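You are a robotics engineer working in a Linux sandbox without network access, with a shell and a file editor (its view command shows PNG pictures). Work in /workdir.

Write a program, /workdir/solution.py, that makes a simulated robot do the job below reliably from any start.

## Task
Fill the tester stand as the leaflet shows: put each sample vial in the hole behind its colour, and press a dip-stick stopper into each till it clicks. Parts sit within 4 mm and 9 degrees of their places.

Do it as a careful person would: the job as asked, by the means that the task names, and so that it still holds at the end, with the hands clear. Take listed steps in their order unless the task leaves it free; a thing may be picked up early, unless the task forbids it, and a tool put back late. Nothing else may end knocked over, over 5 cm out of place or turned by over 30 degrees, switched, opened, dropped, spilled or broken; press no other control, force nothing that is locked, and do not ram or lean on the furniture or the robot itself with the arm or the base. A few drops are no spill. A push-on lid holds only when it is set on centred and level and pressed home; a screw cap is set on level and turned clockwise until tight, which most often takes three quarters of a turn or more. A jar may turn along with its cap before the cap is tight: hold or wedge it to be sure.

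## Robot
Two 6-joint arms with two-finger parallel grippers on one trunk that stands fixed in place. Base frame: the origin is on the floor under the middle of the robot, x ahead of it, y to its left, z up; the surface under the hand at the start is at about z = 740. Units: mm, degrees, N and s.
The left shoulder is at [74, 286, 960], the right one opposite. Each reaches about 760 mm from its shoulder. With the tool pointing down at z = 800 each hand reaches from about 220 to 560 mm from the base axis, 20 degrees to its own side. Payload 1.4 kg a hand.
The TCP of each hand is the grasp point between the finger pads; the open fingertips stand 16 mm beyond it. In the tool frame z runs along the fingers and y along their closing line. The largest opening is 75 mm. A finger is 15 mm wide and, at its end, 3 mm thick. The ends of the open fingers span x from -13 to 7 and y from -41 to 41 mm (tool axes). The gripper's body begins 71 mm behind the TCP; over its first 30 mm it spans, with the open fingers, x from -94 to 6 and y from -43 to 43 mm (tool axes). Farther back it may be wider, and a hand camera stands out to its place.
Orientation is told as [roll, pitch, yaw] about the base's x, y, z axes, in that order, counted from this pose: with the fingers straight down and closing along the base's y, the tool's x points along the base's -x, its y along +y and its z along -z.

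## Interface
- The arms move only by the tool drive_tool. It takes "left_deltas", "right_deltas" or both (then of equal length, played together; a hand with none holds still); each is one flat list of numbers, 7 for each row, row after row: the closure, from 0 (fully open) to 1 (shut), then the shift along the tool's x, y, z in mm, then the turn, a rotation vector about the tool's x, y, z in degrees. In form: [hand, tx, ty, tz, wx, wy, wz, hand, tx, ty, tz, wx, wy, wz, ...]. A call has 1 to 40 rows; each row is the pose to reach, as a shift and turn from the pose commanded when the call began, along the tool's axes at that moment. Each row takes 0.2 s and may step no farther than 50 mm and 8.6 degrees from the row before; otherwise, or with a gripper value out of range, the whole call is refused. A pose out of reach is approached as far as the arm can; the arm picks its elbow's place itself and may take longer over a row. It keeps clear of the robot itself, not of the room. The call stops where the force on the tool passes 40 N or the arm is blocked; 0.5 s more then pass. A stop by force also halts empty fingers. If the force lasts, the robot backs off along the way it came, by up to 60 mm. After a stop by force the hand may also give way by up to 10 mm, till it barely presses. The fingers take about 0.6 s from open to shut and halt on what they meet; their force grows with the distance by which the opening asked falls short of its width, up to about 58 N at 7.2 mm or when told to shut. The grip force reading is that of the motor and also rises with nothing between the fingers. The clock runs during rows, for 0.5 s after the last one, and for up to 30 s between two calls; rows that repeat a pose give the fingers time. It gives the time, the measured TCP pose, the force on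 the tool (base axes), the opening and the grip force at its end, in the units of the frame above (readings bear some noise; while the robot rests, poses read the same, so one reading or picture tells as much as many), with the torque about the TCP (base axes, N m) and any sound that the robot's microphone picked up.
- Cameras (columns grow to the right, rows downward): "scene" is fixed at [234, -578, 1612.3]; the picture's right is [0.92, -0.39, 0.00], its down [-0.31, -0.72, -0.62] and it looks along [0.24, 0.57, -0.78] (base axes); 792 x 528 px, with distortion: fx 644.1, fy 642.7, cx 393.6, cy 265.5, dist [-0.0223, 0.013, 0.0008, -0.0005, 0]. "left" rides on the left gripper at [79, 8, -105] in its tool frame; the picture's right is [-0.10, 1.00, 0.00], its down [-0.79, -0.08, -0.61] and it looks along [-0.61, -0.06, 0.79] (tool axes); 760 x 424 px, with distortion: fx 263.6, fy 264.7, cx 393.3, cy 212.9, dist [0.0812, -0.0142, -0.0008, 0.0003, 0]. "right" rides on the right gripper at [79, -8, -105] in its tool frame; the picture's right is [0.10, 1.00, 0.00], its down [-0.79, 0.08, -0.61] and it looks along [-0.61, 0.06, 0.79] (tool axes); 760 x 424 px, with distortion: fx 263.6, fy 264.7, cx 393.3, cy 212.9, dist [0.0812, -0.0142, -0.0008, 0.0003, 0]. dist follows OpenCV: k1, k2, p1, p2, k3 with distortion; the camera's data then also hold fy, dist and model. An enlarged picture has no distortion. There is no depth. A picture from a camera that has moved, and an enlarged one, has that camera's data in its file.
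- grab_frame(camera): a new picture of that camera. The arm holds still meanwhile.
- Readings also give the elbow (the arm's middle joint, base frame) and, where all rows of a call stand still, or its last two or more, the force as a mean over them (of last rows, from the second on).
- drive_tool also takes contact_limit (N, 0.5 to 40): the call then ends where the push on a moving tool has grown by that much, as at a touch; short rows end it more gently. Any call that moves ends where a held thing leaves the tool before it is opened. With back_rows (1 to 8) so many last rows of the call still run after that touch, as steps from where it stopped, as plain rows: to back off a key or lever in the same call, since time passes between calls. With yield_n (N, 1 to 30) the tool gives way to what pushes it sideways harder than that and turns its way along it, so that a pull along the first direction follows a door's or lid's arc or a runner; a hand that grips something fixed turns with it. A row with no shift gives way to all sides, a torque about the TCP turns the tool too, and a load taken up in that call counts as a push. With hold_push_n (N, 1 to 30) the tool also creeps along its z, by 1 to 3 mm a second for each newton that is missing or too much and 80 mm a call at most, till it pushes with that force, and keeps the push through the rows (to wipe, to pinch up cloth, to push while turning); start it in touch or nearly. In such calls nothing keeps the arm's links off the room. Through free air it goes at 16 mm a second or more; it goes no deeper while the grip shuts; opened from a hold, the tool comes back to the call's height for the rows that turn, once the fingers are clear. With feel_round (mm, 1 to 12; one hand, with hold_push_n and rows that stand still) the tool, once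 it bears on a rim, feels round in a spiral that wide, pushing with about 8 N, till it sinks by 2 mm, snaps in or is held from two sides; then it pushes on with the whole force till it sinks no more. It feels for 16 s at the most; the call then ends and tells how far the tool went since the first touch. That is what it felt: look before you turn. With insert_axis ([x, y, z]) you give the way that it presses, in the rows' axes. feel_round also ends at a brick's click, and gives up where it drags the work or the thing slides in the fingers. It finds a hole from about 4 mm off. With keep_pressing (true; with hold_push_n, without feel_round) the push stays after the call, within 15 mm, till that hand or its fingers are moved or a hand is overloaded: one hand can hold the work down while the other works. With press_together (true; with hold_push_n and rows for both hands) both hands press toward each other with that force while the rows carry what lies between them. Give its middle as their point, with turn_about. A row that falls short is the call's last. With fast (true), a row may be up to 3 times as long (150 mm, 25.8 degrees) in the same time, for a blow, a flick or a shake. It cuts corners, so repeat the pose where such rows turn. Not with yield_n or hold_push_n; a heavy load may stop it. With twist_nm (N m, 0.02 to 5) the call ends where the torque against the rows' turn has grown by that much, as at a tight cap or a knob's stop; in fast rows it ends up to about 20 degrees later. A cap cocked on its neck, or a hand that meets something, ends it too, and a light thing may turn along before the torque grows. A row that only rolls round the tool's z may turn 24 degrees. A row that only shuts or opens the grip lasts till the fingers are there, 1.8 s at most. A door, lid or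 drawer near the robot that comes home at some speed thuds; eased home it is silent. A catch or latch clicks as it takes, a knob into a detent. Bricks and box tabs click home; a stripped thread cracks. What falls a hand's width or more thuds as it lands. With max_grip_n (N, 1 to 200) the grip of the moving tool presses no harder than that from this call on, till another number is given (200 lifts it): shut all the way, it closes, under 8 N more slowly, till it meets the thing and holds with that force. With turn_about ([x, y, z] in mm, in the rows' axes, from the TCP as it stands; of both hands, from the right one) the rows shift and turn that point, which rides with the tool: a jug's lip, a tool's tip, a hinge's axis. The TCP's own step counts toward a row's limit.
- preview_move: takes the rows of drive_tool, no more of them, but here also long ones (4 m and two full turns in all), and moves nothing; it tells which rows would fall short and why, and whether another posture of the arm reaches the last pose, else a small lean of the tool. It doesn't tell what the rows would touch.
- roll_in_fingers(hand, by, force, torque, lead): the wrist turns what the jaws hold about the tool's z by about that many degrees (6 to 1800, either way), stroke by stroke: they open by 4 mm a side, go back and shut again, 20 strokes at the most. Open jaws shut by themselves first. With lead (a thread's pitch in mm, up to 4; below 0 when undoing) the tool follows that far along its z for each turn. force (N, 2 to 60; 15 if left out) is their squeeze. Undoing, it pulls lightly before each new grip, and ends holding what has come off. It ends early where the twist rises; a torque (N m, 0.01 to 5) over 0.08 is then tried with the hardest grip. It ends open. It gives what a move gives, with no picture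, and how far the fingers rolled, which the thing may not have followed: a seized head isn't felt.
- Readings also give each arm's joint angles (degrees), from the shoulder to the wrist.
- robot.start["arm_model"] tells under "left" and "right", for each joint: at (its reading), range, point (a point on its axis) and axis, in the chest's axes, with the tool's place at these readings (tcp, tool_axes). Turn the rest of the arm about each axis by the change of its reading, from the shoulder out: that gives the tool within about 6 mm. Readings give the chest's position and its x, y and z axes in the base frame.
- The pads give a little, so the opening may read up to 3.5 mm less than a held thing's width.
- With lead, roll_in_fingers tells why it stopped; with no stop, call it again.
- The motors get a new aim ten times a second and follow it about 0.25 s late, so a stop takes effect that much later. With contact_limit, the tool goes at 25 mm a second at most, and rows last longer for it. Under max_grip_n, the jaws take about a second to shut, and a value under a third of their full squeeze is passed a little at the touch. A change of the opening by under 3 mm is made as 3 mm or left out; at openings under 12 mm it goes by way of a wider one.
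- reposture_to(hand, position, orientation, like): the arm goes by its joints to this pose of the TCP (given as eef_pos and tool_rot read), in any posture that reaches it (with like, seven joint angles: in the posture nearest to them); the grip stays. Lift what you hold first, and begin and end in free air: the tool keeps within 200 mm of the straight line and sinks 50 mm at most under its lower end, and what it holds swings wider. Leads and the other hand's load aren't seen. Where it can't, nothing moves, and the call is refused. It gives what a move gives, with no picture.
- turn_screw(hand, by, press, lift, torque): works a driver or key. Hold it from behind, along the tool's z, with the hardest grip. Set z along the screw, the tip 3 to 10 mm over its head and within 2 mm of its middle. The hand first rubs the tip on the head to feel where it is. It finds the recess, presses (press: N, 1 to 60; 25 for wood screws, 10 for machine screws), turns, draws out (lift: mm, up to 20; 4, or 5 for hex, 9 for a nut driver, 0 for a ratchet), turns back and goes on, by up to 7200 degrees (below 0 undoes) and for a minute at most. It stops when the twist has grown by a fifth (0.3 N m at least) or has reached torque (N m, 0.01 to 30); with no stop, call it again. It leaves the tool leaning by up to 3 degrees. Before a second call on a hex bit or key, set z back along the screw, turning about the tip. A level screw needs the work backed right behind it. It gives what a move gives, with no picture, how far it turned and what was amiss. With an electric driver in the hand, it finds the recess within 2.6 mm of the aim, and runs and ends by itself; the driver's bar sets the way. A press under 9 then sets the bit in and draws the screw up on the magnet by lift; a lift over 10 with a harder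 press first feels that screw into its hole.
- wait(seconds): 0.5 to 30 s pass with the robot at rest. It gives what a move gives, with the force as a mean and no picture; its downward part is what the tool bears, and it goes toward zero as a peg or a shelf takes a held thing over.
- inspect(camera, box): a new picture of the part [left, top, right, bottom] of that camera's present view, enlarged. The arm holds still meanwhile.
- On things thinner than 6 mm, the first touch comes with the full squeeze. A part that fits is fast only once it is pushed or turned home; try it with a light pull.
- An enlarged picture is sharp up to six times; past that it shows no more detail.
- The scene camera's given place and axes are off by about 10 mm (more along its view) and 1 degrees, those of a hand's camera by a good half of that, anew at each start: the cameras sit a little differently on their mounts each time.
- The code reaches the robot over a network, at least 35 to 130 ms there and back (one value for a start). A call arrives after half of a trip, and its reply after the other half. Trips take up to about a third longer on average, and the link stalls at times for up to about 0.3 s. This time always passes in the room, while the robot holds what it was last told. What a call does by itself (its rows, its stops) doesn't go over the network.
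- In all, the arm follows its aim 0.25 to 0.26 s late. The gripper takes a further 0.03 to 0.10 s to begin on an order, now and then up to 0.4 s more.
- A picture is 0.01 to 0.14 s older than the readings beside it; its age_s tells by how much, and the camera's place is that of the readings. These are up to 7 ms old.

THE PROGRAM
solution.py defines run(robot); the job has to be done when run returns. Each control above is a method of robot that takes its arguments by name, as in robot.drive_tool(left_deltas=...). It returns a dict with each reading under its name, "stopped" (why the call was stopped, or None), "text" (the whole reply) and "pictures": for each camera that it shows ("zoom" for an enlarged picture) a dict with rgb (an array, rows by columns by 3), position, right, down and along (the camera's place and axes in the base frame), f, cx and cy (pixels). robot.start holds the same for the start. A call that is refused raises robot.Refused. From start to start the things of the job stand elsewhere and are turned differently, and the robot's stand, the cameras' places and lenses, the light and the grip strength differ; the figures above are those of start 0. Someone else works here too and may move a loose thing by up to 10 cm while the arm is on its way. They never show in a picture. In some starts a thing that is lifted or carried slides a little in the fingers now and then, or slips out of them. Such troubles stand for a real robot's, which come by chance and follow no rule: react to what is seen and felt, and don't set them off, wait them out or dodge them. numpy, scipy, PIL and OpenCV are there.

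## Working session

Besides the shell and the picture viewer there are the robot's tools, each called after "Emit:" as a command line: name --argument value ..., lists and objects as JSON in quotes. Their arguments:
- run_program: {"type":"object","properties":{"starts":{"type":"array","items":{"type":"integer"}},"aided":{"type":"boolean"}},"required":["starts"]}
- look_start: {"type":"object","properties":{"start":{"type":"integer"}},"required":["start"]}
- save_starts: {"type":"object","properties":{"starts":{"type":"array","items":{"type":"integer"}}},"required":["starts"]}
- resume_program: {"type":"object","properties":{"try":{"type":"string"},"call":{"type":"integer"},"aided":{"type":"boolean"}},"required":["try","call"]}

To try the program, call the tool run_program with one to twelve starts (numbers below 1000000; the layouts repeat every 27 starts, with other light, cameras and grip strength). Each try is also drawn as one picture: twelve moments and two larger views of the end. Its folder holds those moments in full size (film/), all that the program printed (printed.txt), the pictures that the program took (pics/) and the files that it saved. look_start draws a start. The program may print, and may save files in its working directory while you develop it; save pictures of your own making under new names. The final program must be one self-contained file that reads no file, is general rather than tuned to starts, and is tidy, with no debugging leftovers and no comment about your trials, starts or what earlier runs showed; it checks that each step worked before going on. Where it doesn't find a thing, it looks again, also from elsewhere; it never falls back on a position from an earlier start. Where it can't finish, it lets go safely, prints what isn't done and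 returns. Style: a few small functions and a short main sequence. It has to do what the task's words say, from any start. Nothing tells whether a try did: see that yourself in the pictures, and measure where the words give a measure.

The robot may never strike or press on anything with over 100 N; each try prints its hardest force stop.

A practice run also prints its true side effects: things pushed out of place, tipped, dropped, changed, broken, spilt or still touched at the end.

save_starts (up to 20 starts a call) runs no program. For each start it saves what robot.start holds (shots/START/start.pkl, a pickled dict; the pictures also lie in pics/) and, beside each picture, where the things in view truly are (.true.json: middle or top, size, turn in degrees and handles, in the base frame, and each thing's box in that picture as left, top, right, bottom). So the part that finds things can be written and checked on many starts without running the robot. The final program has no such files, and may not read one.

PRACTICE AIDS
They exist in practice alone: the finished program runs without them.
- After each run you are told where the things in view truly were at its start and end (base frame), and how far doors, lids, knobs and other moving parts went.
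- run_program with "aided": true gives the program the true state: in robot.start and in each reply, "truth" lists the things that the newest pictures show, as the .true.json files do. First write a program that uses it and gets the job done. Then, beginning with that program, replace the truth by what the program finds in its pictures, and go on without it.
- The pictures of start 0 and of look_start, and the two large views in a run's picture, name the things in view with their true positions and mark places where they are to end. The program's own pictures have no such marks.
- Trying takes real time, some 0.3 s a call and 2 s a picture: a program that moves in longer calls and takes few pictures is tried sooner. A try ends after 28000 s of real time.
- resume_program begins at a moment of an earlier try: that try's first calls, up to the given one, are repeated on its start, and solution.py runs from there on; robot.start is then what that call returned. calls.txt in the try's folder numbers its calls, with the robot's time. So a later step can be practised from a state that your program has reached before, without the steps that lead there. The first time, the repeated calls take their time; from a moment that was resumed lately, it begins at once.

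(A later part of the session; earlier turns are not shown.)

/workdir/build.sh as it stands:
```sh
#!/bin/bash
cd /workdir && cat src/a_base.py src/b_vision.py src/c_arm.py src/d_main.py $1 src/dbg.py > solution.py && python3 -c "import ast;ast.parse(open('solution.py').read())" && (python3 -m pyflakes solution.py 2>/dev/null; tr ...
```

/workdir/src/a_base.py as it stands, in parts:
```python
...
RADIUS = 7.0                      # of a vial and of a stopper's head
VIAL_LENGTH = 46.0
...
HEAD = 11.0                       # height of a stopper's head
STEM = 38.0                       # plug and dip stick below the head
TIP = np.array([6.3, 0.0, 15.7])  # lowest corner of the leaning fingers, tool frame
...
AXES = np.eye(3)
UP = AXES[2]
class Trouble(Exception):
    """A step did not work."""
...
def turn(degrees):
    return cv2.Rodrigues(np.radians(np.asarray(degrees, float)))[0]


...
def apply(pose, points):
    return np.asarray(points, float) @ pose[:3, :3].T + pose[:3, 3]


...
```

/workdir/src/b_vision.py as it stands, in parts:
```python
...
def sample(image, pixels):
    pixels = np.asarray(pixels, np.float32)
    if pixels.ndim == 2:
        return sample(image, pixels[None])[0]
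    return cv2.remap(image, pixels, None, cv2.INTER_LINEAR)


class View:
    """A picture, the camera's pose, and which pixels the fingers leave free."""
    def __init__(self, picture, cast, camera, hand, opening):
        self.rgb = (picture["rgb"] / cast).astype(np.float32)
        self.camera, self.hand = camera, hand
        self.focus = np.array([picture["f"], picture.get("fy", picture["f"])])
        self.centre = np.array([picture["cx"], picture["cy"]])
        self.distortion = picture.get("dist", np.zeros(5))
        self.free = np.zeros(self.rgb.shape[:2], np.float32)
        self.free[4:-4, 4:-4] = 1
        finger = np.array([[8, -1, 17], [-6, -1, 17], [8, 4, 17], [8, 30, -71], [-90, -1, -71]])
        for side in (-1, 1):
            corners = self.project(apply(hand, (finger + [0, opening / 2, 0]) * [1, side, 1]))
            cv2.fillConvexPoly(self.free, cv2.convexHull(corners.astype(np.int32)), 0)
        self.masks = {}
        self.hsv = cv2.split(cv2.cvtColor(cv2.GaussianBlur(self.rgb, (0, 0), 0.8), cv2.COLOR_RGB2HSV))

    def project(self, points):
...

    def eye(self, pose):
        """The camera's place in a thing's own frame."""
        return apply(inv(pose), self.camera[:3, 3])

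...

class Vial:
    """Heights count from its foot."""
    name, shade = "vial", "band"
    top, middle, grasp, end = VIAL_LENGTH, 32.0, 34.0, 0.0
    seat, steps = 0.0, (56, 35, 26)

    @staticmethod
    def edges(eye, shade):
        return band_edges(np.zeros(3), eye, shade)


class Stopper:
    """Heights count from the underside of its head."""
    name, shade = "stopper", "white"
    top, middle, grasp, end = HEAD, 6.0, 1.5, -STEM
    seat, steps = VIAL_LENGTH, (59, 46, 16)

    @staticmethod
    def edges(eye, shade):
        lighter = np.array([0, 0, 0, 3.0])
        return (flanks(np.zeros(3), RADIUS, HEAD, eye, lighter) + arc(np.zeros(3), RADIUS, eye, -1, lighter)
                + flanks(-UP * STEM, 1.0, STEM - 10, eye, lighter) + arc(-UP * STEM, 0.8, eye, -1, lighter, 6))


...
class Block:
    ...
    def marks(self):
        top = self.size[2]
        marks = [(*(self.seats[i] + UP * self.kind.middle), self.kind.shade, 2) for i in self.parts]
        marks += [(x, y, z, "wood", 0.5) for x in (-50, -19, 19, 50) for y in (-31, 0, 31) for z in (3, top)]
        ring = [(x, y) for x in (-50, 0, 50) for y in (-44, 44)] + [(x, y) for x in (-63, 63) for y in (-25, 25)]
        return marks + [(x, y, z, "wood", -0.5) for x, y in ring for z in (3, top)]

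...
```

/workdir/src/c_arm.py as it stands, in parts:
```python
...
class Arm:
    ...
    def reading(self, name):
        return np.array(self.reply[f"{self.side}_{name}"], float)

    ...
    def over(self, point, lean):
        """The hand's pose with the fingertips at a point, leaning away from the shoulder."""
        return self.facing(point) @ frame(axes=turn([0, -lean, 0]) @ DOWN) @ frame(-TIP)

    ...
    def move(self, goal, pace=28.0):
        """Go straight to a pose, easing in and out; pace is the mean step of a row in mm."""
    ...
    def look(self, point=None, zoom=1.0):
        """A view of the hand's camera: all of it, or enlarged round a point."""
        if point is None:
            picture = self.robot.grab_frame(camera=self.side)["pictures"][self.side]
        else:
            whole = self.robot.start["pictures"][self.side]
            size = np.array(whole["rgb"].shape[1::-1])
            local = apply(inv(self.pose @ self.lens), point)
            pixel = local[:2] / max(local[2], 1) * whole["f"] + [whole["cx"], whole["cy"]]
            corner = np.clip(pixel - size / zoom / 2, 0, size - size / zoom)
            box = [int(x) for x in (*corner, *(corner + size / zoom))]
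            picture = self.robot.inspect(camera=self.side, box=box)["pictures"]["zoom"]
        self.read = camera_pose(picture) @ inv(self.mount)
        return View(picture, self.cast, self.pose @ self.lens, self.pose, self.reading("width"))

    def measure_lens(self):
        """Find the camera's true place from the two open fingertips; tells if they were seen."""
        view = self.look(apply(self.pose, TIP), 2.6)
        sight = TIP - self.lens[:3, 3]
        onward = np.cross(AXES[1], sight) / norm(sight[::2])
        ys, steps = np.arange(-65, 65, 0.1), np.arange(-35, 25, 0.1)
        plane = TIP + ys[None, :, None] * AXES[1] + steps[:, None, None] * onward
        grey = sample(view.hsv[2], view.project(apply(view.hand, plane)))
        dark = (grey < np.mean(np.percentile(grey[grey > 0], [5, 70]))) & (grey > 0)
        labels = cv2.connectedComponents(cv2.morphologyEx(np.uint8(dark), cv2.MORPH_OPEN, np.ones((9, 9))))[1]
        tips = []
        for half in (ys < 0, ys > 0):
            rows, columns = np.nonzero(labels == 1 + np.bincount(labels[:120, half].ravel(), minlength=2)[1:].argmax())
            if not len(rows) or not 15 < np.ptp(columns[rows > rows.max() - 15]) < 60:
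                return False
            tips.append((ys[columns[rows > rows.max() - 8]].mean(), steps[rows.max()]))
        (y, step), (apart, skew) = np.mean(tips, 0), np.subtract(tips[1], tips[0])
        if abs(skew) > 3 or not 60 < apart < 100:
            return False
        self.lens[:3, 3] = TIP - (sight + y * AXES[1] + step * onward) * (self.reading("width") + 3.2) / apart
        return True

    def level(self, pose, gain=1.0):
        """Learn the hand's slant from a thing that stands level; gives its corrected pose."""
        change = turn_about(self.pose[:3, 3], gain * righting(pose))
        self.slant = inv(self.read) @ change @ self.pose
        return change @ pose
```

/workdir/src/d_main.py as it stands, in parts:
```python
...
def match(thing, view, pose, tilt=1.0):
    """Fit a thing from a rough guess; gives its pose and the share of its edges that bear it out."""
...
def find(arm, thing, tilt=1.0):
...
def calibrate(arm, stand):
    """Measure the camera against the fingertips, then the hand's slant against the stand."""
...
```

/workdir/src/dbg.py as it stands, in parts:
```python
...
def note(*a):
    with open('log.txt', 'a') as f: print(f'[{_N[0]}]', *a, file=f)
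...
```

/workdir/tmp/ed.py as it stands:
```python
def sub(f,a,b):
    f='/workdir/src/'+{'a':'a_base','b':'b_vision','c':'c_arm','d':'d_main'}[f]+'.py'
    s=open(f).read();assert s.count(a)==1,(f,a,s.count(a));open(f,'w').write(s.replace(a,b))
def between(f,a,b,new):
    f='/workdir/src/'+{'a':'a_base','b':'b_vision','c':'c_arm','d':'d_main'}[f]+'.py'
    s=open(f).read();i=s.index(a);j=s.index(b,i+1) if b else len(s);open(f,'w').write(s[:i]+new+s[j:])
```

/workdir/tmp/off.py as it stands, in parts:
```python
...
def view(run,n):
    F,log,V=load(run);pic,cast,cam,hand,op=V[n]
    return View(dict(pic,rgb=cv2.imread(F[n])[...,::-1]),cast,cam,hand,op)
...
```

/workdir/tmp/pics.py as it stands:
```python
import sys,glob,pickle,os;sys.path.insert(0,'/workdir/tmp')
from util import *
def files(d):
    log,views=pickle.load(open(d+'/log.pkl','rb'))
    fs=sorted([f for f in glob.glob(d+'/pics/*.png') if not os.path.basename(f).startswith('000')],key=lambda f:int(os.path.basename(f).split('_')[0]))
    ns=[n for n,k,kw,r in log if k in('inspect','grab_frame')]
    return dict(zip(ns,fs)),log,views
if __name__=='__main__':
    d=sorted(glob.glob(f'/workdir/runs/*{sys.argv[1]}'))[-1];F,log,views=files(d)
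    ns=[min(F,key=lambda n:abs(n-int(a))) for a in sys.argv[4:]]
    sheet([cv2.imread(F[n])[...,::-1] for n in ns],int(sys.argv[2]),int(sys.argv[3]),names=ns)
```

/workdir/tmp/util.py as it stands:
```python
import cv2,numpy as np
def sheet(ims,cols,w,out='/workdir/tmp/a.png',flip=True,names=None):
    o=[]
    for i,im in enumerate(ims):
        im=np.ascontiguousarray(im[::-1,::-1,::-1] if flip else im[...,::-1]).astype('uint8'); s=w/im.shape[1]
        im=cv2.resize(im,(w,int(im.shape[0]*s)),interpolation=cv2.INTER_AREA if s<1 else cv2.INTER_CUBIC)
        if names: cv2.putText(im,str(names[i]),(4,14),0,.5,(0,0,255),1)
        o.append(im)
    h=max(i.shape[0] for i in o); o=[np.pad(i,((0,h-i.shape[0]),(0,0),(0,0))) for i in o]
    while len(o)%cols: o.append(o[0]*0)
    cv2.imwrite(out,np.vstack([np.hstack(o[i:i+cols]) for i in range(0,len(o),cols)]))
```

```bash
cd /workdir && cat src/d_main.py
```

```text
# ---------------------------------------------------------------- finding things

def seat(thing, index, height=0.0):
    return apply(thing.pose, thing.seats[index] + UP * height)


def match(thing, view, pose, tilt=1.0):
    """Fit a thing from a rough guess; gives its pose and the share of its edges that bear it out."""
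    if isinstance(thing, Block) and thing.pose is not None and pose[:3, 0] @ thing.pose[:3, 0] < 0:
        pose = pose @ frame(axes=turn(UP * 180))
    for _ in range(2):
        if isinstance(thing, Block):
            thing.take_stock(view, pose)
        pose, quality = fit(view, pose, thing.edges, (30, 30, 15, tilt, tilt, 10))
    return pose, quality


def guesses(thing, view, middle, reach):
    fits = [match(thing, view, guess) for guess in search(view, thing.marks(), middle, reach)]
    return [pose for pose, quality in sorted(fits, key=lambda found: -found[1])]


def lookouts(arm):
    """Take the hand from one high place to the next, and give the view from each."""
    arm.rise()
    for out, inward, lean in ((310, 30, 28), (330, 52, 30), (330, 5, 28), (430, 30, 28), (240, 35, 10)):
        place = arm.shoulder + turn(-UP * inward * np.sign(arm.shoulder[1])) @ [out, 0, 0]
        arm.move(arm.over(place, lean))
        yield arm.look()


def find(arm, thing, tilt=1.0):
    for view in lookouts(arm):
        for guess in guesses(thing, view, np.array([400, 0, TABLE]), 400)[:3]:
            pose, quality = match(thing, arm.look(apply(guess, UP * 20), 2.8), guess, tilt)
            note('  find', arm.side, thing.name, round(quality, 2), pose[:3, 3], (pose - guess)[:3, 3], righting(pose), round(heading(pose[:3, 0]), 1))
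            if quality > 0.78:
                thing.pose = arm.level(pose)
                return
    raise Trouble(f"the {thing.name} was not found")


def follow(arm, thing):
    """Measure a thing anew from close by."""
    view = arm.look(arm.tip - UP * np.clip(arm.tip[2] - 775, 30, 70), 1.8)
    if arm.tip[2] > CLEAR - 15:
        pose, quality = match(thing, view, thing.pose)
        if quality < 0.78:
            pose, quality = match(thing, view, guesses(thing, view, thing.pose[:3, 3], 40)[0])
        good = quality > 0.7 and gap(pose, thing.pose)[1] < 15
    else:
        pose, quality = fit(view, thing.pose, thing.edges, (10, 10, 5, 0.5, 0.5, 1))
        good = quality > 0.55 and gap(pose, thing.pose)[0] < 12
    note('  fit', arm.side, thing.name, round(quality, 2), pose[:3, 3], (pose - thing.pose)[:3, 3], righting(pose), round(heading(pose[:3, 0]), 1), 'tip', arm.tip)
    if not good:
        find(arm, thing)
        raise Trouble(f"the {thing.name} was not where it had been")
    thing.pose = arm.level(pose)


def calibrate(arm, stand):
    """Measure the camera against the fingertips, then the hand's slant against the stand."""
    places = []
    for y, lean in ((300, 55), (420, 50), (200, 60), (480, 30), (360, 10), (120, 10), (250, 35)):
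        arm.move(arm.over(np.array([330 + 2 * lean, np.sign(arm.shoulder[1]) * y, 930.0 + 2 * lean]), lean))
        if arm.measure_lens():
            note('lens', arm.lens[:3, 3])
            if any(norm(arm.lens[:3, 3] - place) < 0.8 for place in places):
                return find(arm, stand, tilt=4)
            places.append(arm.lens[:3, 3].copy())
    raise Trouble(f"the {arm.side} camera does not show its fingertips")


# ---------------------------------------------------------------- handling one part

class Held:
    def __init__(self, kind, shade, pose):
        self.kind, self.shade, self.pose, self.seen = kind, shade, pose, None


def check_hold(arm):
    if arm.reading("width") < 9:
        arm.held = None
        raise Trouble("the part is not in the fingers")


def see_held(arm):
    """Measure how the part sits in the fingers."""
    check_hold(arm)
    held = arm.held
    view = arm.look(arm.tip - UP * 11, 3.6)
    pose, quality = fit(view, view.hand @ held.pose, lambda eye: held.kind.edges(eye, held.shade),
                        (4, 2, 4, 1, 6, 1), (3, 3, 1.5, 1, 0.5), view.hand[:3, :3])
    new = inv(view.hand) @ pose
    c = apply(pose, UP * (23 if held.kind is Vial else -13.5))
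    _HELD.append((view.n, held.kind.name, held.shade, held.pose, new, quality))
    note('  held', round(quality, 2), new[:3, 3], 'moved', (new - held.pose)[:3, 3], turn_of(new[:3, :3] @ held.pose[:3, :3].T), 'tilt', righting(pose), c, truth('sample' if held.kind is Vial else 'dip', c), arm.reading('width'))
    if quality > 0.6 and held.kind is Vial:
        if held.seen is not None:
            held.pose = new @ inv(held.seen) @ held.pose
        held.seen = new


def descend(arm, thing, goal, steps):
    """Come down by steps over the pose that goal() gives, looking again at each."""
    arm.rise()
    tip = apply(goal(), TIP)
    arm.move(frame(UP * (CLEAR - tip[2]) - 70 * arm.facing(tip)[:3, 0]) @ goal())
    for above in (None, *steps):
        if above is not None:
            arm.ease(raised(goal(), above))
            note('    miss', above, (inv(arm.facing(apply(raised(goal(), above), TIP))) @ frame(arm.tip))[:3, 3], arm.trim)
        if arm.held:
            see_held(arm)
        follow(arm, thing)


def reach_down(arm, thing, index, height, lean, opening):
    """Bring the fingertips to a height over a seat."""
    def goal():
        return arm.over(apply(arm.facing(seat(thing, index, height)), [-2, 0, 0]), lean)

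    arm.rise()
    arm.closure = 1 - opening / 75
    descend(arm, thing, goal, (36, 20, 8, 0))
    for _ in range(5):
        if norm(apply(goal(), TIP) - arm.tip) > 1.8:
            arm.ease(goal())
    if norm(apply(goal(), TIP) - arm.tip) > 4:
        raise Trouble(f"the fingers did not get to their place on the {thing.name}")


def take(arm, block, index, lean):
    reach_down(arm, block, index, block.kind.grasp, lean, AJAR)
    arm.grip(0, max_grip_n=25)
    pose = inv(arm.pose) @ arm.facing(seat(block, index))
    note('grasp', pose[:3, 3], apply(inv(pose), TIP))
    pose[1, 3] = 0
    arm.held = Held(block.kind, block.parts[index], pose)
    see_held(arm)
    del block.parts[index]
    arm.rise()
    see_held(arm)


def lower(arm, stand, hole):
    """Lower the held part, upright, onto its seat; work it to and fro if it lands on the rim."""
    kind = arm.held.kind

    def goal():
        return arm.facing(seat(stand, hole, kind.seat)) @ frame([-0.7, 0, 0]) @ inv(arm.held.pose)

    descend(arm, stand, goal, kind.steps)
    outward = arm.facing(arm.tip)[:3, 0]
    for sway in (0, 5, 8):
        if sway:
            middle = frame(-4 * outward - 9 * UP) @ arm.read
            arm.drive([frame(outward * sway * k) @ middle for k in (0, -0.5, -1, -1, 0, 1, 1, 0)])
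        arm.move(frame(-outward - 2 * UP) @ goal(), 4)
        miss = (inv(arm.facing(apply(goal(), TIP))) @ frame(arm.tip))[:3, 3]
        note('    in' if not sway else 'EVENT sway', miss, arm.reading('force'))
        check_hold(arm)
        if norm(miss[:2]) < 6 and miss[2] < 6:
            return
    raise Trouble(f"the {kind.name} did not go in")


def press(arm):
    """Press the held stopper straight down, harder each time, till it clicks."""
    arm.grip(0, max_grip_n=200)
    for force in (22, 25, 28, 31):
        rest = arm.read
        arm.drive([arm.straining(arm.read, -UP * push) for push in np.interp(range(21), (0, 9, 10, 20), (0, force, force, 0))])
        note('    press' if force == 22 else 'EVENT press', force, arm.read[:3, 3] - rest[:3, 3], arm.reading('force'))
        if "snap" in str(arm.reply.get("heard")):
            return see_held(arm)
    note('NO CLICK')


def let_go(arm):
    arm.grip(AJAR)
    arm.held = None
    arm.rise()


# ---------------------------------------------------------------- bringing the stand within reach

def touches(thing, pose, other, room=10):
    boxes = [(tuple(p[:2, 3]), (t.size[0] + room, t.size[1] + room), heading(p[:3, 0]))
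             for t, p in ((thing, pose), (other, other.pose))]
    return cv2.rotatedRectangleIntersection(*boxes)[0] != cv2.INTERSECT_NONE


def towed(pose, handle, way):
    """Where the stand slides to when a point of it is drawn a short way."""
    lever = handle - pose[:3, 3]
    return frame(way) @ turn_about(handle, UP * np.degrees(np.cross(lever, way)[2] / (60 ** 2 + lever @ lever))) @ pose


def plan_tow(arms, stand, blocks, good):
    """The shortest straight pull on one hole that gives the stand a good pose, clear of the blocks."""
    tows = [(arm, hole, turn(UP * angle)[:, 0], stand.pose) for hole in (2, 3, 1, 4, 0, 5) for arm in arms
            for angle in range(0, 360, 10) if arm.spare(seat(stand, hole)) > 20]
    for length in range(5, 250, 5):
        tows = [(arm, hole, way, towed(pose, apply(pose, stand.seats[hole]), 5 * way)) for arm, hole, way, pose in tows]
        tows = [(arm, hole, way, pose) for arm, hole, way, pose in tows
                if arm.spare(apply(pose, stand.seats[hole])) > 20 and gap(stand.pose, pose)[1] < 15
                and not any(touches(stand, pose, block) for block in blocks)]
        for arm, hole, way, pose in tows:
            if good(pose):
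                return arm, hole, way, length
    raise Trouble("the stand is out of reach and cannot be drawn nearer")


def tow(arms, stand, blocks, good):
    """Slide the stand by the fingertips in an empty hole, or by a vial that stands in one."""
    arm, hole, way, length = plan_tow(arms, stand, blocks, good)
    note('TOW', arm.side, hole, way, length)
    call_on(arm, arms)
    lean = arm.lean_for(seat(stand, hole), seat(stand, hole) + way * length)
    height, opening = (Vial.grasp, AJAR) if hole in stand.filled else (12, 0)
    reach_down(arm, stand, hole, height, lean, opening)
    arm.grip(0, max_grip_n=25)
    steps = [(0, 1), (0, 2)] + [(gone, 3) for gone in range(0, length + 6, 5)] + [(length, 2), (length, 1)]
    arm.drive([arm.straining(frame(way * gone) @ arm.read, (5 * way - 4 * UP) * k / 3) for gone, k in steps])
    arm.move(arm.pose)
    arm.grip(opening)
    find(arm, stand)


# ---------------------------------------------------------------- the job

def call_on(arm, arms):
    """Get the other arm out of this one's way."""
    for other in arms:
        if other is not arm:
            other.park()


def choose(arms, block, shade, target):
    """The reach to spare, the arm and the seat in the block that make the easiest way to a target."""
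    options = [(arm.spare(seat(block, index), target), arm, index)
               for arm in arms for index in block.parts if block.parts[index] == shade]
    if not options:
        raise Trouble(f"there is no {shade} {block.kind.name} left")
    return max(options, key=lambda option: (min(option[0], 10), option[1].spare(seat(block, option[2]))))


def fetch(arms, stand, blocks, block, hole):
    """Pick up the part for a hole; gives the arm that holds it."""
    def spare(pose):
        return choose(arms, block, shade, apply(pose, stand.seats[hole]))[0]

    shade = COLOURS[hole] if block.kind is Vial else "white"
    if spare(stand.pose) < 0:
        tow(arms, stand, blocks, lambda pose: spare(pose) > 15)
    if spare(stand.pose) < -10:
        raise Trouble("the hole is out of reach")
    _, arm, index = choose(arms, block, shade, seat(stand, hole))
    call_on(arm, arms)
    note('TAKE', arm.side, shade, index, hole, arm.lean_for(seat(block, index), seat(stand, hole)), block.parts)
    take(arm, block, index, arm.lean_for(seat(block, index), seat(stand, hole)))
    return arm


def fill(arms, stand, blocks, block, hole):
    for _ in range(6):
        try:
            arm = next((arm for arm in arms if arm.held), None) or fetch(arms, stand, blocks, block, hole)
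            lower(arm, stand, hole)
            if block.kind is Stopper:
                press(arm)
            let_go(arm)
            stand.filled.add(hole)
            return
        except Trouble as trouble:
            note('TROUBLE', trouble)
    print(f"Not done: the {COLOURS[hole]} {block.kind.name}")
    assert not any(arm.held for arm in arms)


def run(robot):
    arms = left, right = Arm(robot, "left"), Arm(robot, "right")
    stand = Stand()
    blocks = vials, stoppers = Block(Vial, 16, 5, COLOURS), Block(Stopper, 46, 46, ["white"] * 6)
    for arm, block in ((right, stoppers), (left, vials)):
        call_on(arm, arms)
        calibrate(arm, stand)
        find(arm, block)
    for arm, block in ((left, vials), (right, stoppers)):
        for hole in sorted(range(6), key=lambda hole: -arm.stretch(seat(stand, hole))):
            if block is vials or hole in stand.filled:
                fill(arms, stand, blocks, block, hole)
    for arm in arms:
        arm.park()
```

```bash
cd /workdir && cat tmp/off.py tmp/mp.py tmp/sum.py tmp/ed.py; grep -nE "fit|TROUBLE|TAKE|find" runs/015_start2/log.txt | awk -F'[][]' '$2>=180 && $2<=215'; echo; grep -nE "fit|TROUBLE|TAKE|find" runs/015_start10/log.txt | awk -F'[][]' '$2>=145 && $2<=180'; cat runs/015_start14/log.txt | head -20
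```

```text
import sys,glob,pickle,re;sys.path.insert(0,'/workdir/tmp')
from pics import files
from util import sheet
exec(''.join(open(f'/workdir/src/{n}.py').read() for n in ('a_base','b_vision','c_arm','d_main')))
np.set_printoptions(precision=1, suppress=True, linewidth=200)
def note(*a): print(*a)
_c={}
def load(run):
    if run not in _c: _c[run]=files(f'/workdir/runs/{run}')
    return _c[run]
def view(run,n):
    F,log,V=load(run);pic,cast,cam,hand,op=V[n]
    return View(dict(pic,rgb=cv2.imread(F[n])[...,::-1]),cast,cam,hand,op)
def vec(s): return np.array([float(x) for x in s.split()])
def draw(v,pose,edges,col=(255,0,0),im=None):
    im=np.clip(v.rgb,0,255).astype('uint8').copy() if im is None else im
    for p in v.project(apply(pose,np.array(edges)[:,:3])): cv2.circle(im,(int(p[0]*16),int(p[1]*16)),10,col,-1,cv2.LINE_AA,4)
    return im
import sys;sys.path.insert(0,'/workdir/tmp')
from pics import *
ims=[];names=[]
for a in sys.argv[4:]:
    s,ns=a.split(':');F,log,views=files(f'/workdir/runs/{sys.argv[1]}_start{s}')
    for n in ns.split(','):
        n=min(F,key=lambda k:abs(k-int(n)));ims.append(cv2.imread(F[n])[...,::-1]);names.append(f'{s}:{n}')
sheet(ims,int(sys.argv[2]),int(sys.argv[3]),names=names)
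import sys,glob,re,collections
for d in sorted(glob.glob(f'/workdir/runs/{sys.argv[1]}_*'),key=lambda d:int(d.split('start')[-1])):
    L=open(d+'/log.txt').read().split('\n')
    ev=[re.sub(r'\s+',' ',l)[:110] for l in L if re.search('TROUBLE|TOW|NO CLICK|!!|EVENT',l) and l.split('!!')[-1].strip()!="{'heard': 'snap'}"]
    print(d.split('/')[-1],'snaps',sum('snap' in l for l in L),'arms',''.join(l.split()[2][0] for l in L if 'TAKE' in l))
    for e in ev[:int(sys.argv[2]) if len(sys.argv)>2 else 8]: print('    ',e)
def sub(f,a,b):
    f='/workdir/src/'+{'a':'a_base','b':'b_vision','c':'c_arm','d':'d_main'}[f]+'.py'
    s=open(f).read();assert s.count(a)==1,(f,a,s.count(a));open(f,'w').write(s.replace(a,b))
def between(f,a,b,new):
    f='/workdir/src/'+{'a':'a_base','b':'b_vision','c':'c_arm','d':'d_main'}[f]+'.py'
    s=open(f).read();i=s.index(a);j=s.index(b,i+1) if b else len(s);open(f,'w').write(s[:i]+new+s[j:])
134:[180] TAKE left pink 4 0 25 {4: 'pink'}
135:[182]   fit left vial block 0.98 [577.5 257.3 738.4] [-1.8  2.2 -0.2] [-0.6 -0.1  0. ] -97.5 tip [526.2 257.3 876.8]
137:[184]   fit left vial block 1.0 [577.3 254.5 738.9] [-0.3 -1.3  0.4] [-0.   0.3  0. ] -97.6 tip [595.4 253.8 813.4]
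139:[186]   fit left vial block 0.99 [576.8 253.5 739.3] [-0.1 -1.   0.3] [ 0.1  0.1 -0. ] -97.7 tip [593.3 253.  797.2]
141:[188]   fit left vial block 0.98 [576.6 253.3 739. ] [-0.  -0.3 -0.3] [-0. -0.  0.] -97.7 tip [593.4 251.9 789.4]
143:[190]   fit left vial block 0.99 [576.9 253.9 739.3] [0.2 0.6 0.3] [-0. -0.  0.] -97.6 tip [593.3 252.  779.9]
148:[198]   fit left tester stand 0.65 [518.7  63.  738.1] [-1.  -1.3 -1.3] [ 0.1 -0.3  0. ] -27.3 tip [382.4 142.3 873.7]
149:[201]   find left tester stand 0.81 [518.   63.4 737.4] [-0.8  0.5  1.3] [ 0.7 -0.7  0. ] -27.3
150:[201] TROUBLE the tester stand was not where it had been
152:[204]   fit left tester stand 0.66 [521.3  66.5 738.3] [ 0.4  0.2 -0.6] [-0.7  0.3  0. ] -27.1 tip [381.1 146.3 873.8]
153:[207]   find left tester stand 0.84 [520.8  66.5 739. ] [-0.3  0.2  0.9] [ 0.  -0.1  0. ] -27.2
154:[207] TROUBLE the tester stand was not where it had been
156:[210]   fit left tester stand 0.65 [521.4  66.8 738.2] [ 0.4  0.2 -0.9] [-0.8  0.3  0. ] -27.1 tip [381.  145.4 875.9]
157:[213]   find left tester stand 0.85 [521.4  66.5 739.1] [-0.6  0.5  0.7] [ 0.1 -0.   0. ] -27.3
158:[213] TROUBLE the tester stand was not where it had been

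99:[146]   fit left vial block 0.92 [430.5 212.2 735.8] [-0.   0.8  0.9] [ 0.1  0.1 -0. ] 61.8 tip [459.3 236.4 809.5]
101:[148]   fit left vial block 0.93 [430.6 213.3 735.7] [ 0.2  1.  -0.1] [ 0.  0. -0.] 61.9 tip [464.7 236.6 797. ]
103:[150]   fit left vial block 0.94 [430.7 213.1 735.6] [ 0.2 -0.2 -0.1] [-0. -0.  0.] 62.0 tip [464.5 236.8 783.5]
105:[152]   fit left vial block 0.94 [430.7 213.3 735.9] [-0.   0.2  0.2] [-0.  0.  0.] 62.0 tip [463.4 237.8 774.1]
110:[160]   fit left tester stand 0.69 [548.9   0.8 737.2] [-3.3 -4.4 -0.4] [ 0.5 -0.2  0. ] -22.4 tip [476.8  58.6 876.6]
111:[163]   find left tester stand 0.54 [547.2  -1.9 734.7] [-3.   4.5  5.8] [ 0.1 -0.2  0. ] -22.3
112:[164]   find left tester stand 0.34 [844.6 -49.7 714.2] [20.4 -4.7 -7.1] [ 1.5 -1.6  0. ] -101.8
113:[165]   find left tester stand 0.12 [812.4 177.  733.7] [18.6 -3.5 -7.4] [ 0.9  1.1 -0. ] 56.8
114:[168]   find left tester stand 0.95 [550.   -2.7 735.2] [-0.4  0.1  0.6] [ 0.5 -0.5  0. ] -22.4
115:[168] TROUBLE the tester stand was not where it had been
117:[171]   fit left tester stand 0.69 [551.3   4.9 737.2] [-0.9  5.8 -0.3] [-0.2 -0.1  0. ] -22.2 tip [479.7  48.3 877.1]
118:[174]   find left tester stand 0.4 [564.8 -10.7 714.5] [ 4.2 -2.9 -4.3] [-0.4  0.5  0. ] -22.1
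119:[175]   find left tester stand 0.37 [846.7 -42.7 715.1] [19.2 -4.  -6.6] [ 0.7 -1.1  0. ] -101.5
120:[176]   find left tester stand 0.09 [ 651.7 -343.3  767.4] [-20.7  25.4  11.4] [ 0.5  1.5 -0. ] -74.0
121:[179]   find left tester stand 0.95 [552.1  -1.  737.3] [-0.3  0.2  0.5] [ 0.1 -0.   0. ] -22.4
122:[179] TROUBLE the tester stand was not where it had been
[3] lens [  74.   -10.  -106.7]
[7] lens [  75.9  -11.  -108.7]
[15] EVENT CRASH Trouble('the right camera does not show its fingertips')
[15] Traceback (most recent call last):
  File "solution.py", line 903, in run
    try: _run(_Spy(robot))
         ~~~~^^^^^^^^^^^^^
  File "solution.py", line 864, in run
    calibrate(arm, stand)
    ~~~~~~~~~^^^^^^^^^^^^
  File "solution.py", line 647, in calibrate
    raise Trouble(f"the {arm.side} camera does not show its fingertips")
<run_path>.Trouble: the right camera does not show its fingertips
```

```bash
cd /workdir && python3 tmp/mp.py 015 3 500 14:3,5,7,9,11,13,15 2:198 10:160
```

```text
(no output)
```

View /workdir/tmp/a.png

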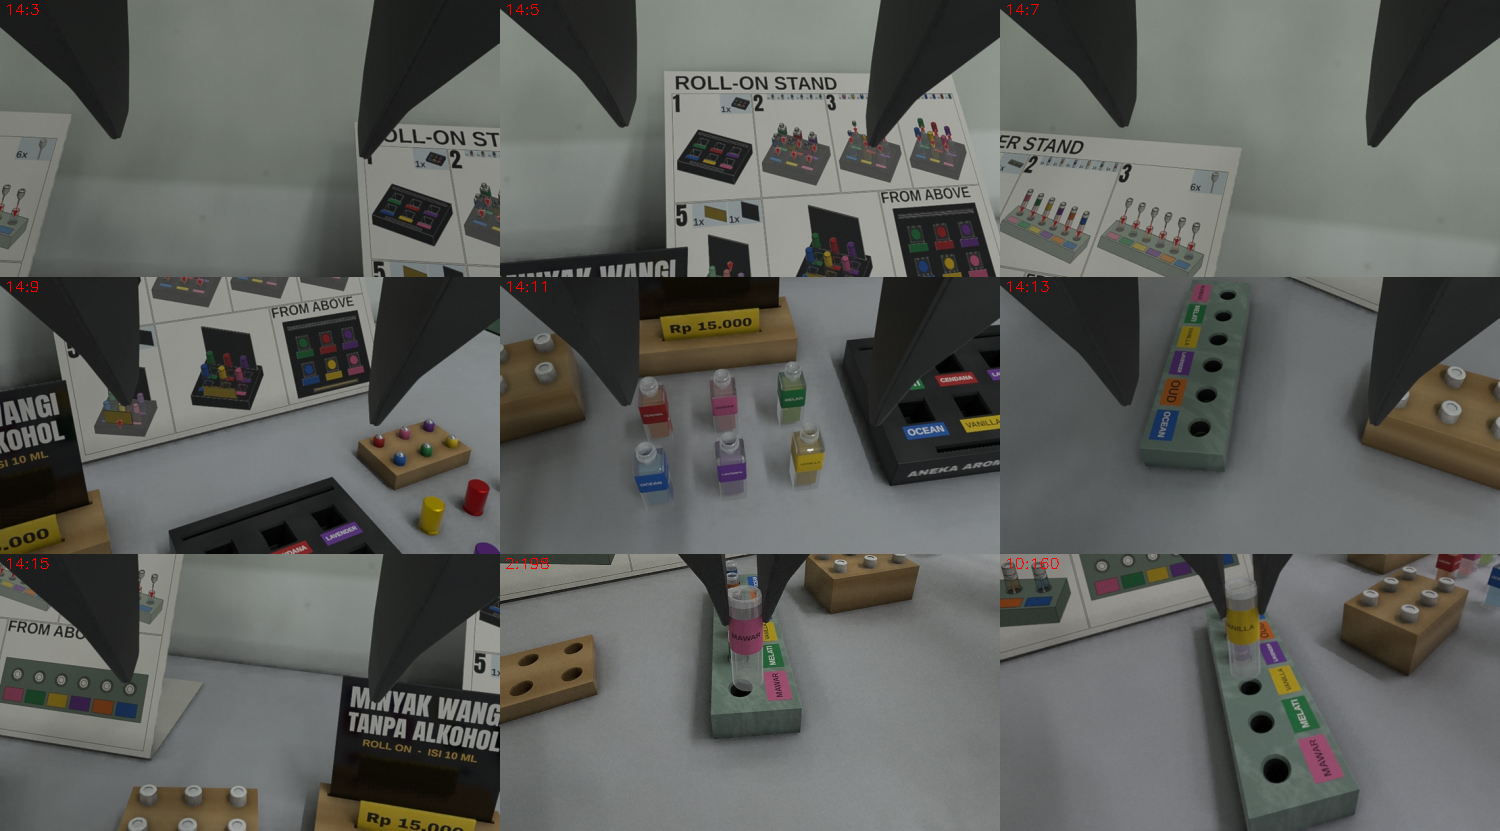

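```bash
cd /workdir && cat > tmp/t20.py <<'E'
exec(open('/workdir/tmp/off.py').read())
def meas(v,width):
    lens=inv(v.hand)@v.camera
    sight = TIP - lens[:3, 3]
    onward = np.cross(AXES[1], sight) / norm(sight[::2])
    ys, steps = np.arange(-65, 65, 0.1), np.arange(-35, 25, 0.1)
    plane = TIP + ys[None, :, None] * AXES[1] + steps[:, None, None] * onward
    grey = sample(v.hsv[2], v.project(apply(v.hand, plane)))
    dark = (grey < np.mean(np.percentile(grey[grey > 0], [5, 70]))) & (grey > 0)
    return np.dstack([grey,grey,dark*200]).astype('uint8')
sheet([meas(view('015_start14',n),75) for n in (3,5,7,9,11,13,15)],3,500)
E
python3 tmp/t20.py; for d in runs/015_* runs/011_*; do echo $d; grep -E "lens" $d/log.txt | tr '\n' ' '; echo; done
```

```text
runs/015_start10
[3] lens [ 71.2 -14.3 -98.6] [5] lens [  71.7  -14.8 -100.4] [7] lens [ 71.3 -14.2 -98.8] [16] lens [  77.8    5.7 -101.4] [18] lens [  77.9    5.7 -101.4] 
runs/015_start11
[3] lens [  86.6   -4.2 -111.5] [5] lens [  86.6   -4.3 -111.5] [15] lens [  81.9    2.4 -101.9] [17] lens [  82.     2.5 -101.9] 
runs/015_start13
[3] lens [  78.8   -8.5 -110.7] [5] lens [  78.8   -8.4 -110.5] [14] lens [  82.9   14.5 -110.1] [16] lens [  82.8   14.6 -110. ] 
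runs/015_start14
[3] lens [  74.   -10.  -106.7] [7] lens [  75.9  -11.  -108.7] 
runs/015_start2
[3] lens [  77.9   -7.  -106.7] [7] lens [  77.9   -7.  -106.7] [16] lens [ 72.6   7.8 -99. ] [18] lens [ 72.6   7.9 -99.1] 
runs/015_start6
[3] lens [  81.6   -8.7 -108.1] [5] lens [  80.2   -8.  -106.5] [7] lens [  81.6   -8.7 -108.1] [16] lens [  75.5    8.2 -109.9] [18] lens [  75.6    8.1 -110. ] 
runs/011_start0
[3] lens [  76.4   -8.2 -104.3] [7] lens [  76.3   -8.2 -104.3] [16] lens [ 81.3   9.5 -98.2] [18] lens [ 81.4   9.6 -98.2] 
runs/011_start22
[3] lens [  72.   -11.  -103.1] [5] lens [  72.  -11. -103.] [14] lens [  84.4    8.4 -110. ] [16] lens [  84.6    8.3 -110. ] 
runs/011_start7
[3] lens [ 66.9  -5.3 -91.2] [7] lens [ 66.9  -5.3 -91.2] [16] lens [  75.3    7.9 -100.6] [18] lens [  75.6    7.8 -100.7] 
```

View /workdir/tmp/a.png

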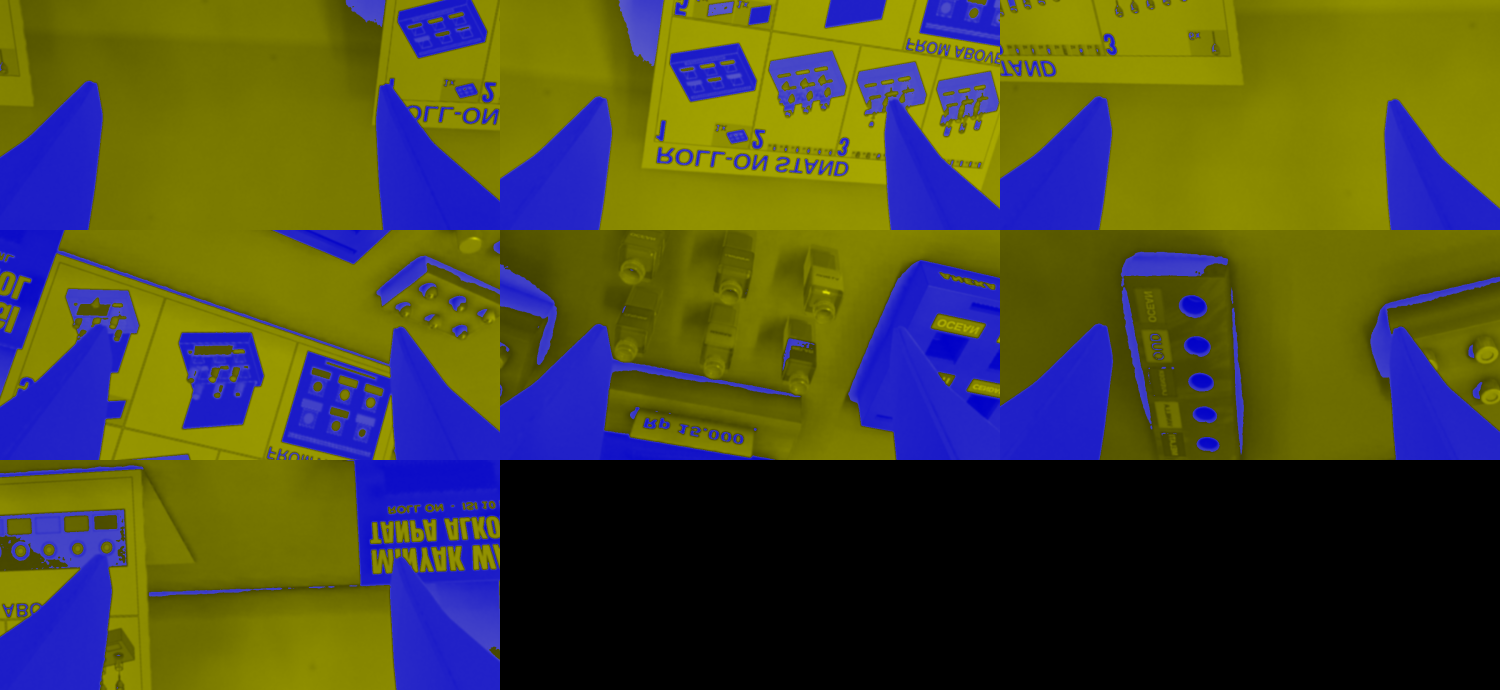

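```bash
cd /workdir && cat > tmp/e1.py <<'E'
exec(open('/workdir/tmp/ed.py').read())
sub('b','''            corners = self.project(apply(hand, (finger + [0, opening / 2, 0]) * [1, side, 1]))
            cv2.fillConvexPoly(self.free, cv2.convexHull(corners.astype(np.int32)), 0)
''','''            self.hide(apply(hand, (finger + [0, opening / 2, 0]) * [1, side, 1]))
''')
sub('b','''    def eye(self, pose):''','''    def hide(self, corners):
        cv2.fillConvexPoly(self.free, cv2.convexHull(self.project(corners).astype(np.int32)), 0)

    def eye(self, pose):''')
between('c','    def measure_lens','    def level','''    def measure_lens(self, views):
        """Find the camera's true place from the open fingertips, which are dark in every view."""
        sight = TIP - self.lens[:3, 3]
        onward = np.cross(AXES[1], sight) / norm(sight[::2])
        ys, steps = np.arange(-65, 65, 0.1), np.arange(-35, 25, 0.1)
        plane = TIP + ys[None, :, None] * AXES[1] + steps[:, None, None] * onward
        greys = [sample(view.hsv[2], view.project(apply(view.hand, plane))) for view in views]
        dark = np.all([(grey < np.mean(np.percentile(grey[grey > 0], [5, 70]))) & (grey > 0) for grey in greys], 0)
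        labels = cv2.connectedComponents(cv2.morphologyEx(np.uint8(dark), cv2.MORPH_OPEN, np.ones((9, 9))))[1]
        tips = []
        for half in (ys < 0, ys > 0):
            rows, columns = np.nonzero(labels == 1 + np.bincount(labels[:120, half].ravel(), minlength=2)[1:].argmax())
            if not len(rows) or not 15 < np.ptp(columns[rows > rows.max() - 15]) < 60:
                return False
            tips.append((ys[columns[rows > rows.max() - 8]].mean(), steps[rows.max()]))
        (y, step), (apart, skew) = np.mean(tips, 0), np.subtract(tips[1], tips[0])
        if abs(skew) > 3 or not 60 < apart < 100:
            return False
        self.lens[:3, 3] = TIP - (sight + y * AXES[1] + step * onward) * (self.reading("width") + 3.2) / apart
        return True

''')
between('d','def calibrate','# ---------------------------------------------------------------- handling','''def calibrate(arm, stand):
    """Measure the camera against the fingertips, then the hand's slant against the stand."""
    views = []
    for y, lean in ((340, 55), (270, 60), (200, 60), (420, 50), (480, 30), (360, 10), (120, 10)):
        arm.move(arm.over(np.array([330 + 2 * lean, np.sign(arm.shoulder[1]) * y, 930.0 + 2 * lean]), lean))
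        views.append(arm.look(arm.tip, 2.6))
        if len(views) >= 3 and arm.measure_lens(views):
            note('lens', arm.lens[:3, 3])
            return find(arm, stand, tilt=4)
    raise Trouble(f"the {arm.side} camera does not show its fingertips")


''')
sub('c','''        return View(picture, self.cast, self.pose @ self.lens, self.pose, self.reading("width"))
''','''        return View(picture, self.cast, self.pose @ self.lens, self.pose, self.reading("width"))

    def look_past(self, point=None, zoom=1.0):
        """A view that leaves out what the held part hides."""
        view = self.look(point, zoom)
        if self.held:
            view.hide(apply(view.hand @ self.held.pose, self.held.kind.hull))
        return view
''')
sub('d','''        yield arm.look()''','''        yield arm.look_past()''')
sub('d','''match(thing, arm.look(apply(guess''','''match(thing, arm.look_past(apply(guess''')
sub('d','''    view = arm.look(arm.tip - UP * np.clip''','''    view = arm.look_past(arm.tip - UP * np.clip''')
sub('b','''class Vial:
    """Heights count from its foot."""
''','''def ring(radius, height):
    return [turn(UP * angle) @ [radius, 0, height] for angle in range(0, 360, 30)]


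class Vial:
    """Heights count from its foot."""
''')
sub('b','''    seat, steps = 0.0, (56, 35, 26)
''','''    seat, steps = 0.0, (56, 35, 26)
    hull = ring(RADIUS + 0.5, 0) + ring(RADIUS + 0.5, VIAL_LENGTH)
''')
sub('b','''    seat, steps = VIAL_LENGTH, (59, 46, 16)
''','''    seat, steps = VIAL_LENGTH, (59, 46, 16)
    hull = ring(RADIUS + 0.5, -3) + ring(RADIUS + 0.5, HEAD) + ring(1, -STEM)
''')
sub('b','''        ring = [(x, y) for x in (-50, 0, 50) for y in (-44, 44)] + [(x, y) for x in (-63, 63) for y in (-25, 25)]
        return marks + [(x, y, z, "wood", -0.5) for x, y in ring for z in (3, top)]''','''        beside = [(x, y) for x in (-50, 0, 50) for y in (-44, 44)] + [(x, y) for x in (-63, 63) for y in (-25, 25)]
        return marks + [(x, y, z, "wood", -0.5) for x, y in beside for z in (3, top)]''')
E
python3 tmp/e1.py && ./build.sh
```

```text
(no output)
```

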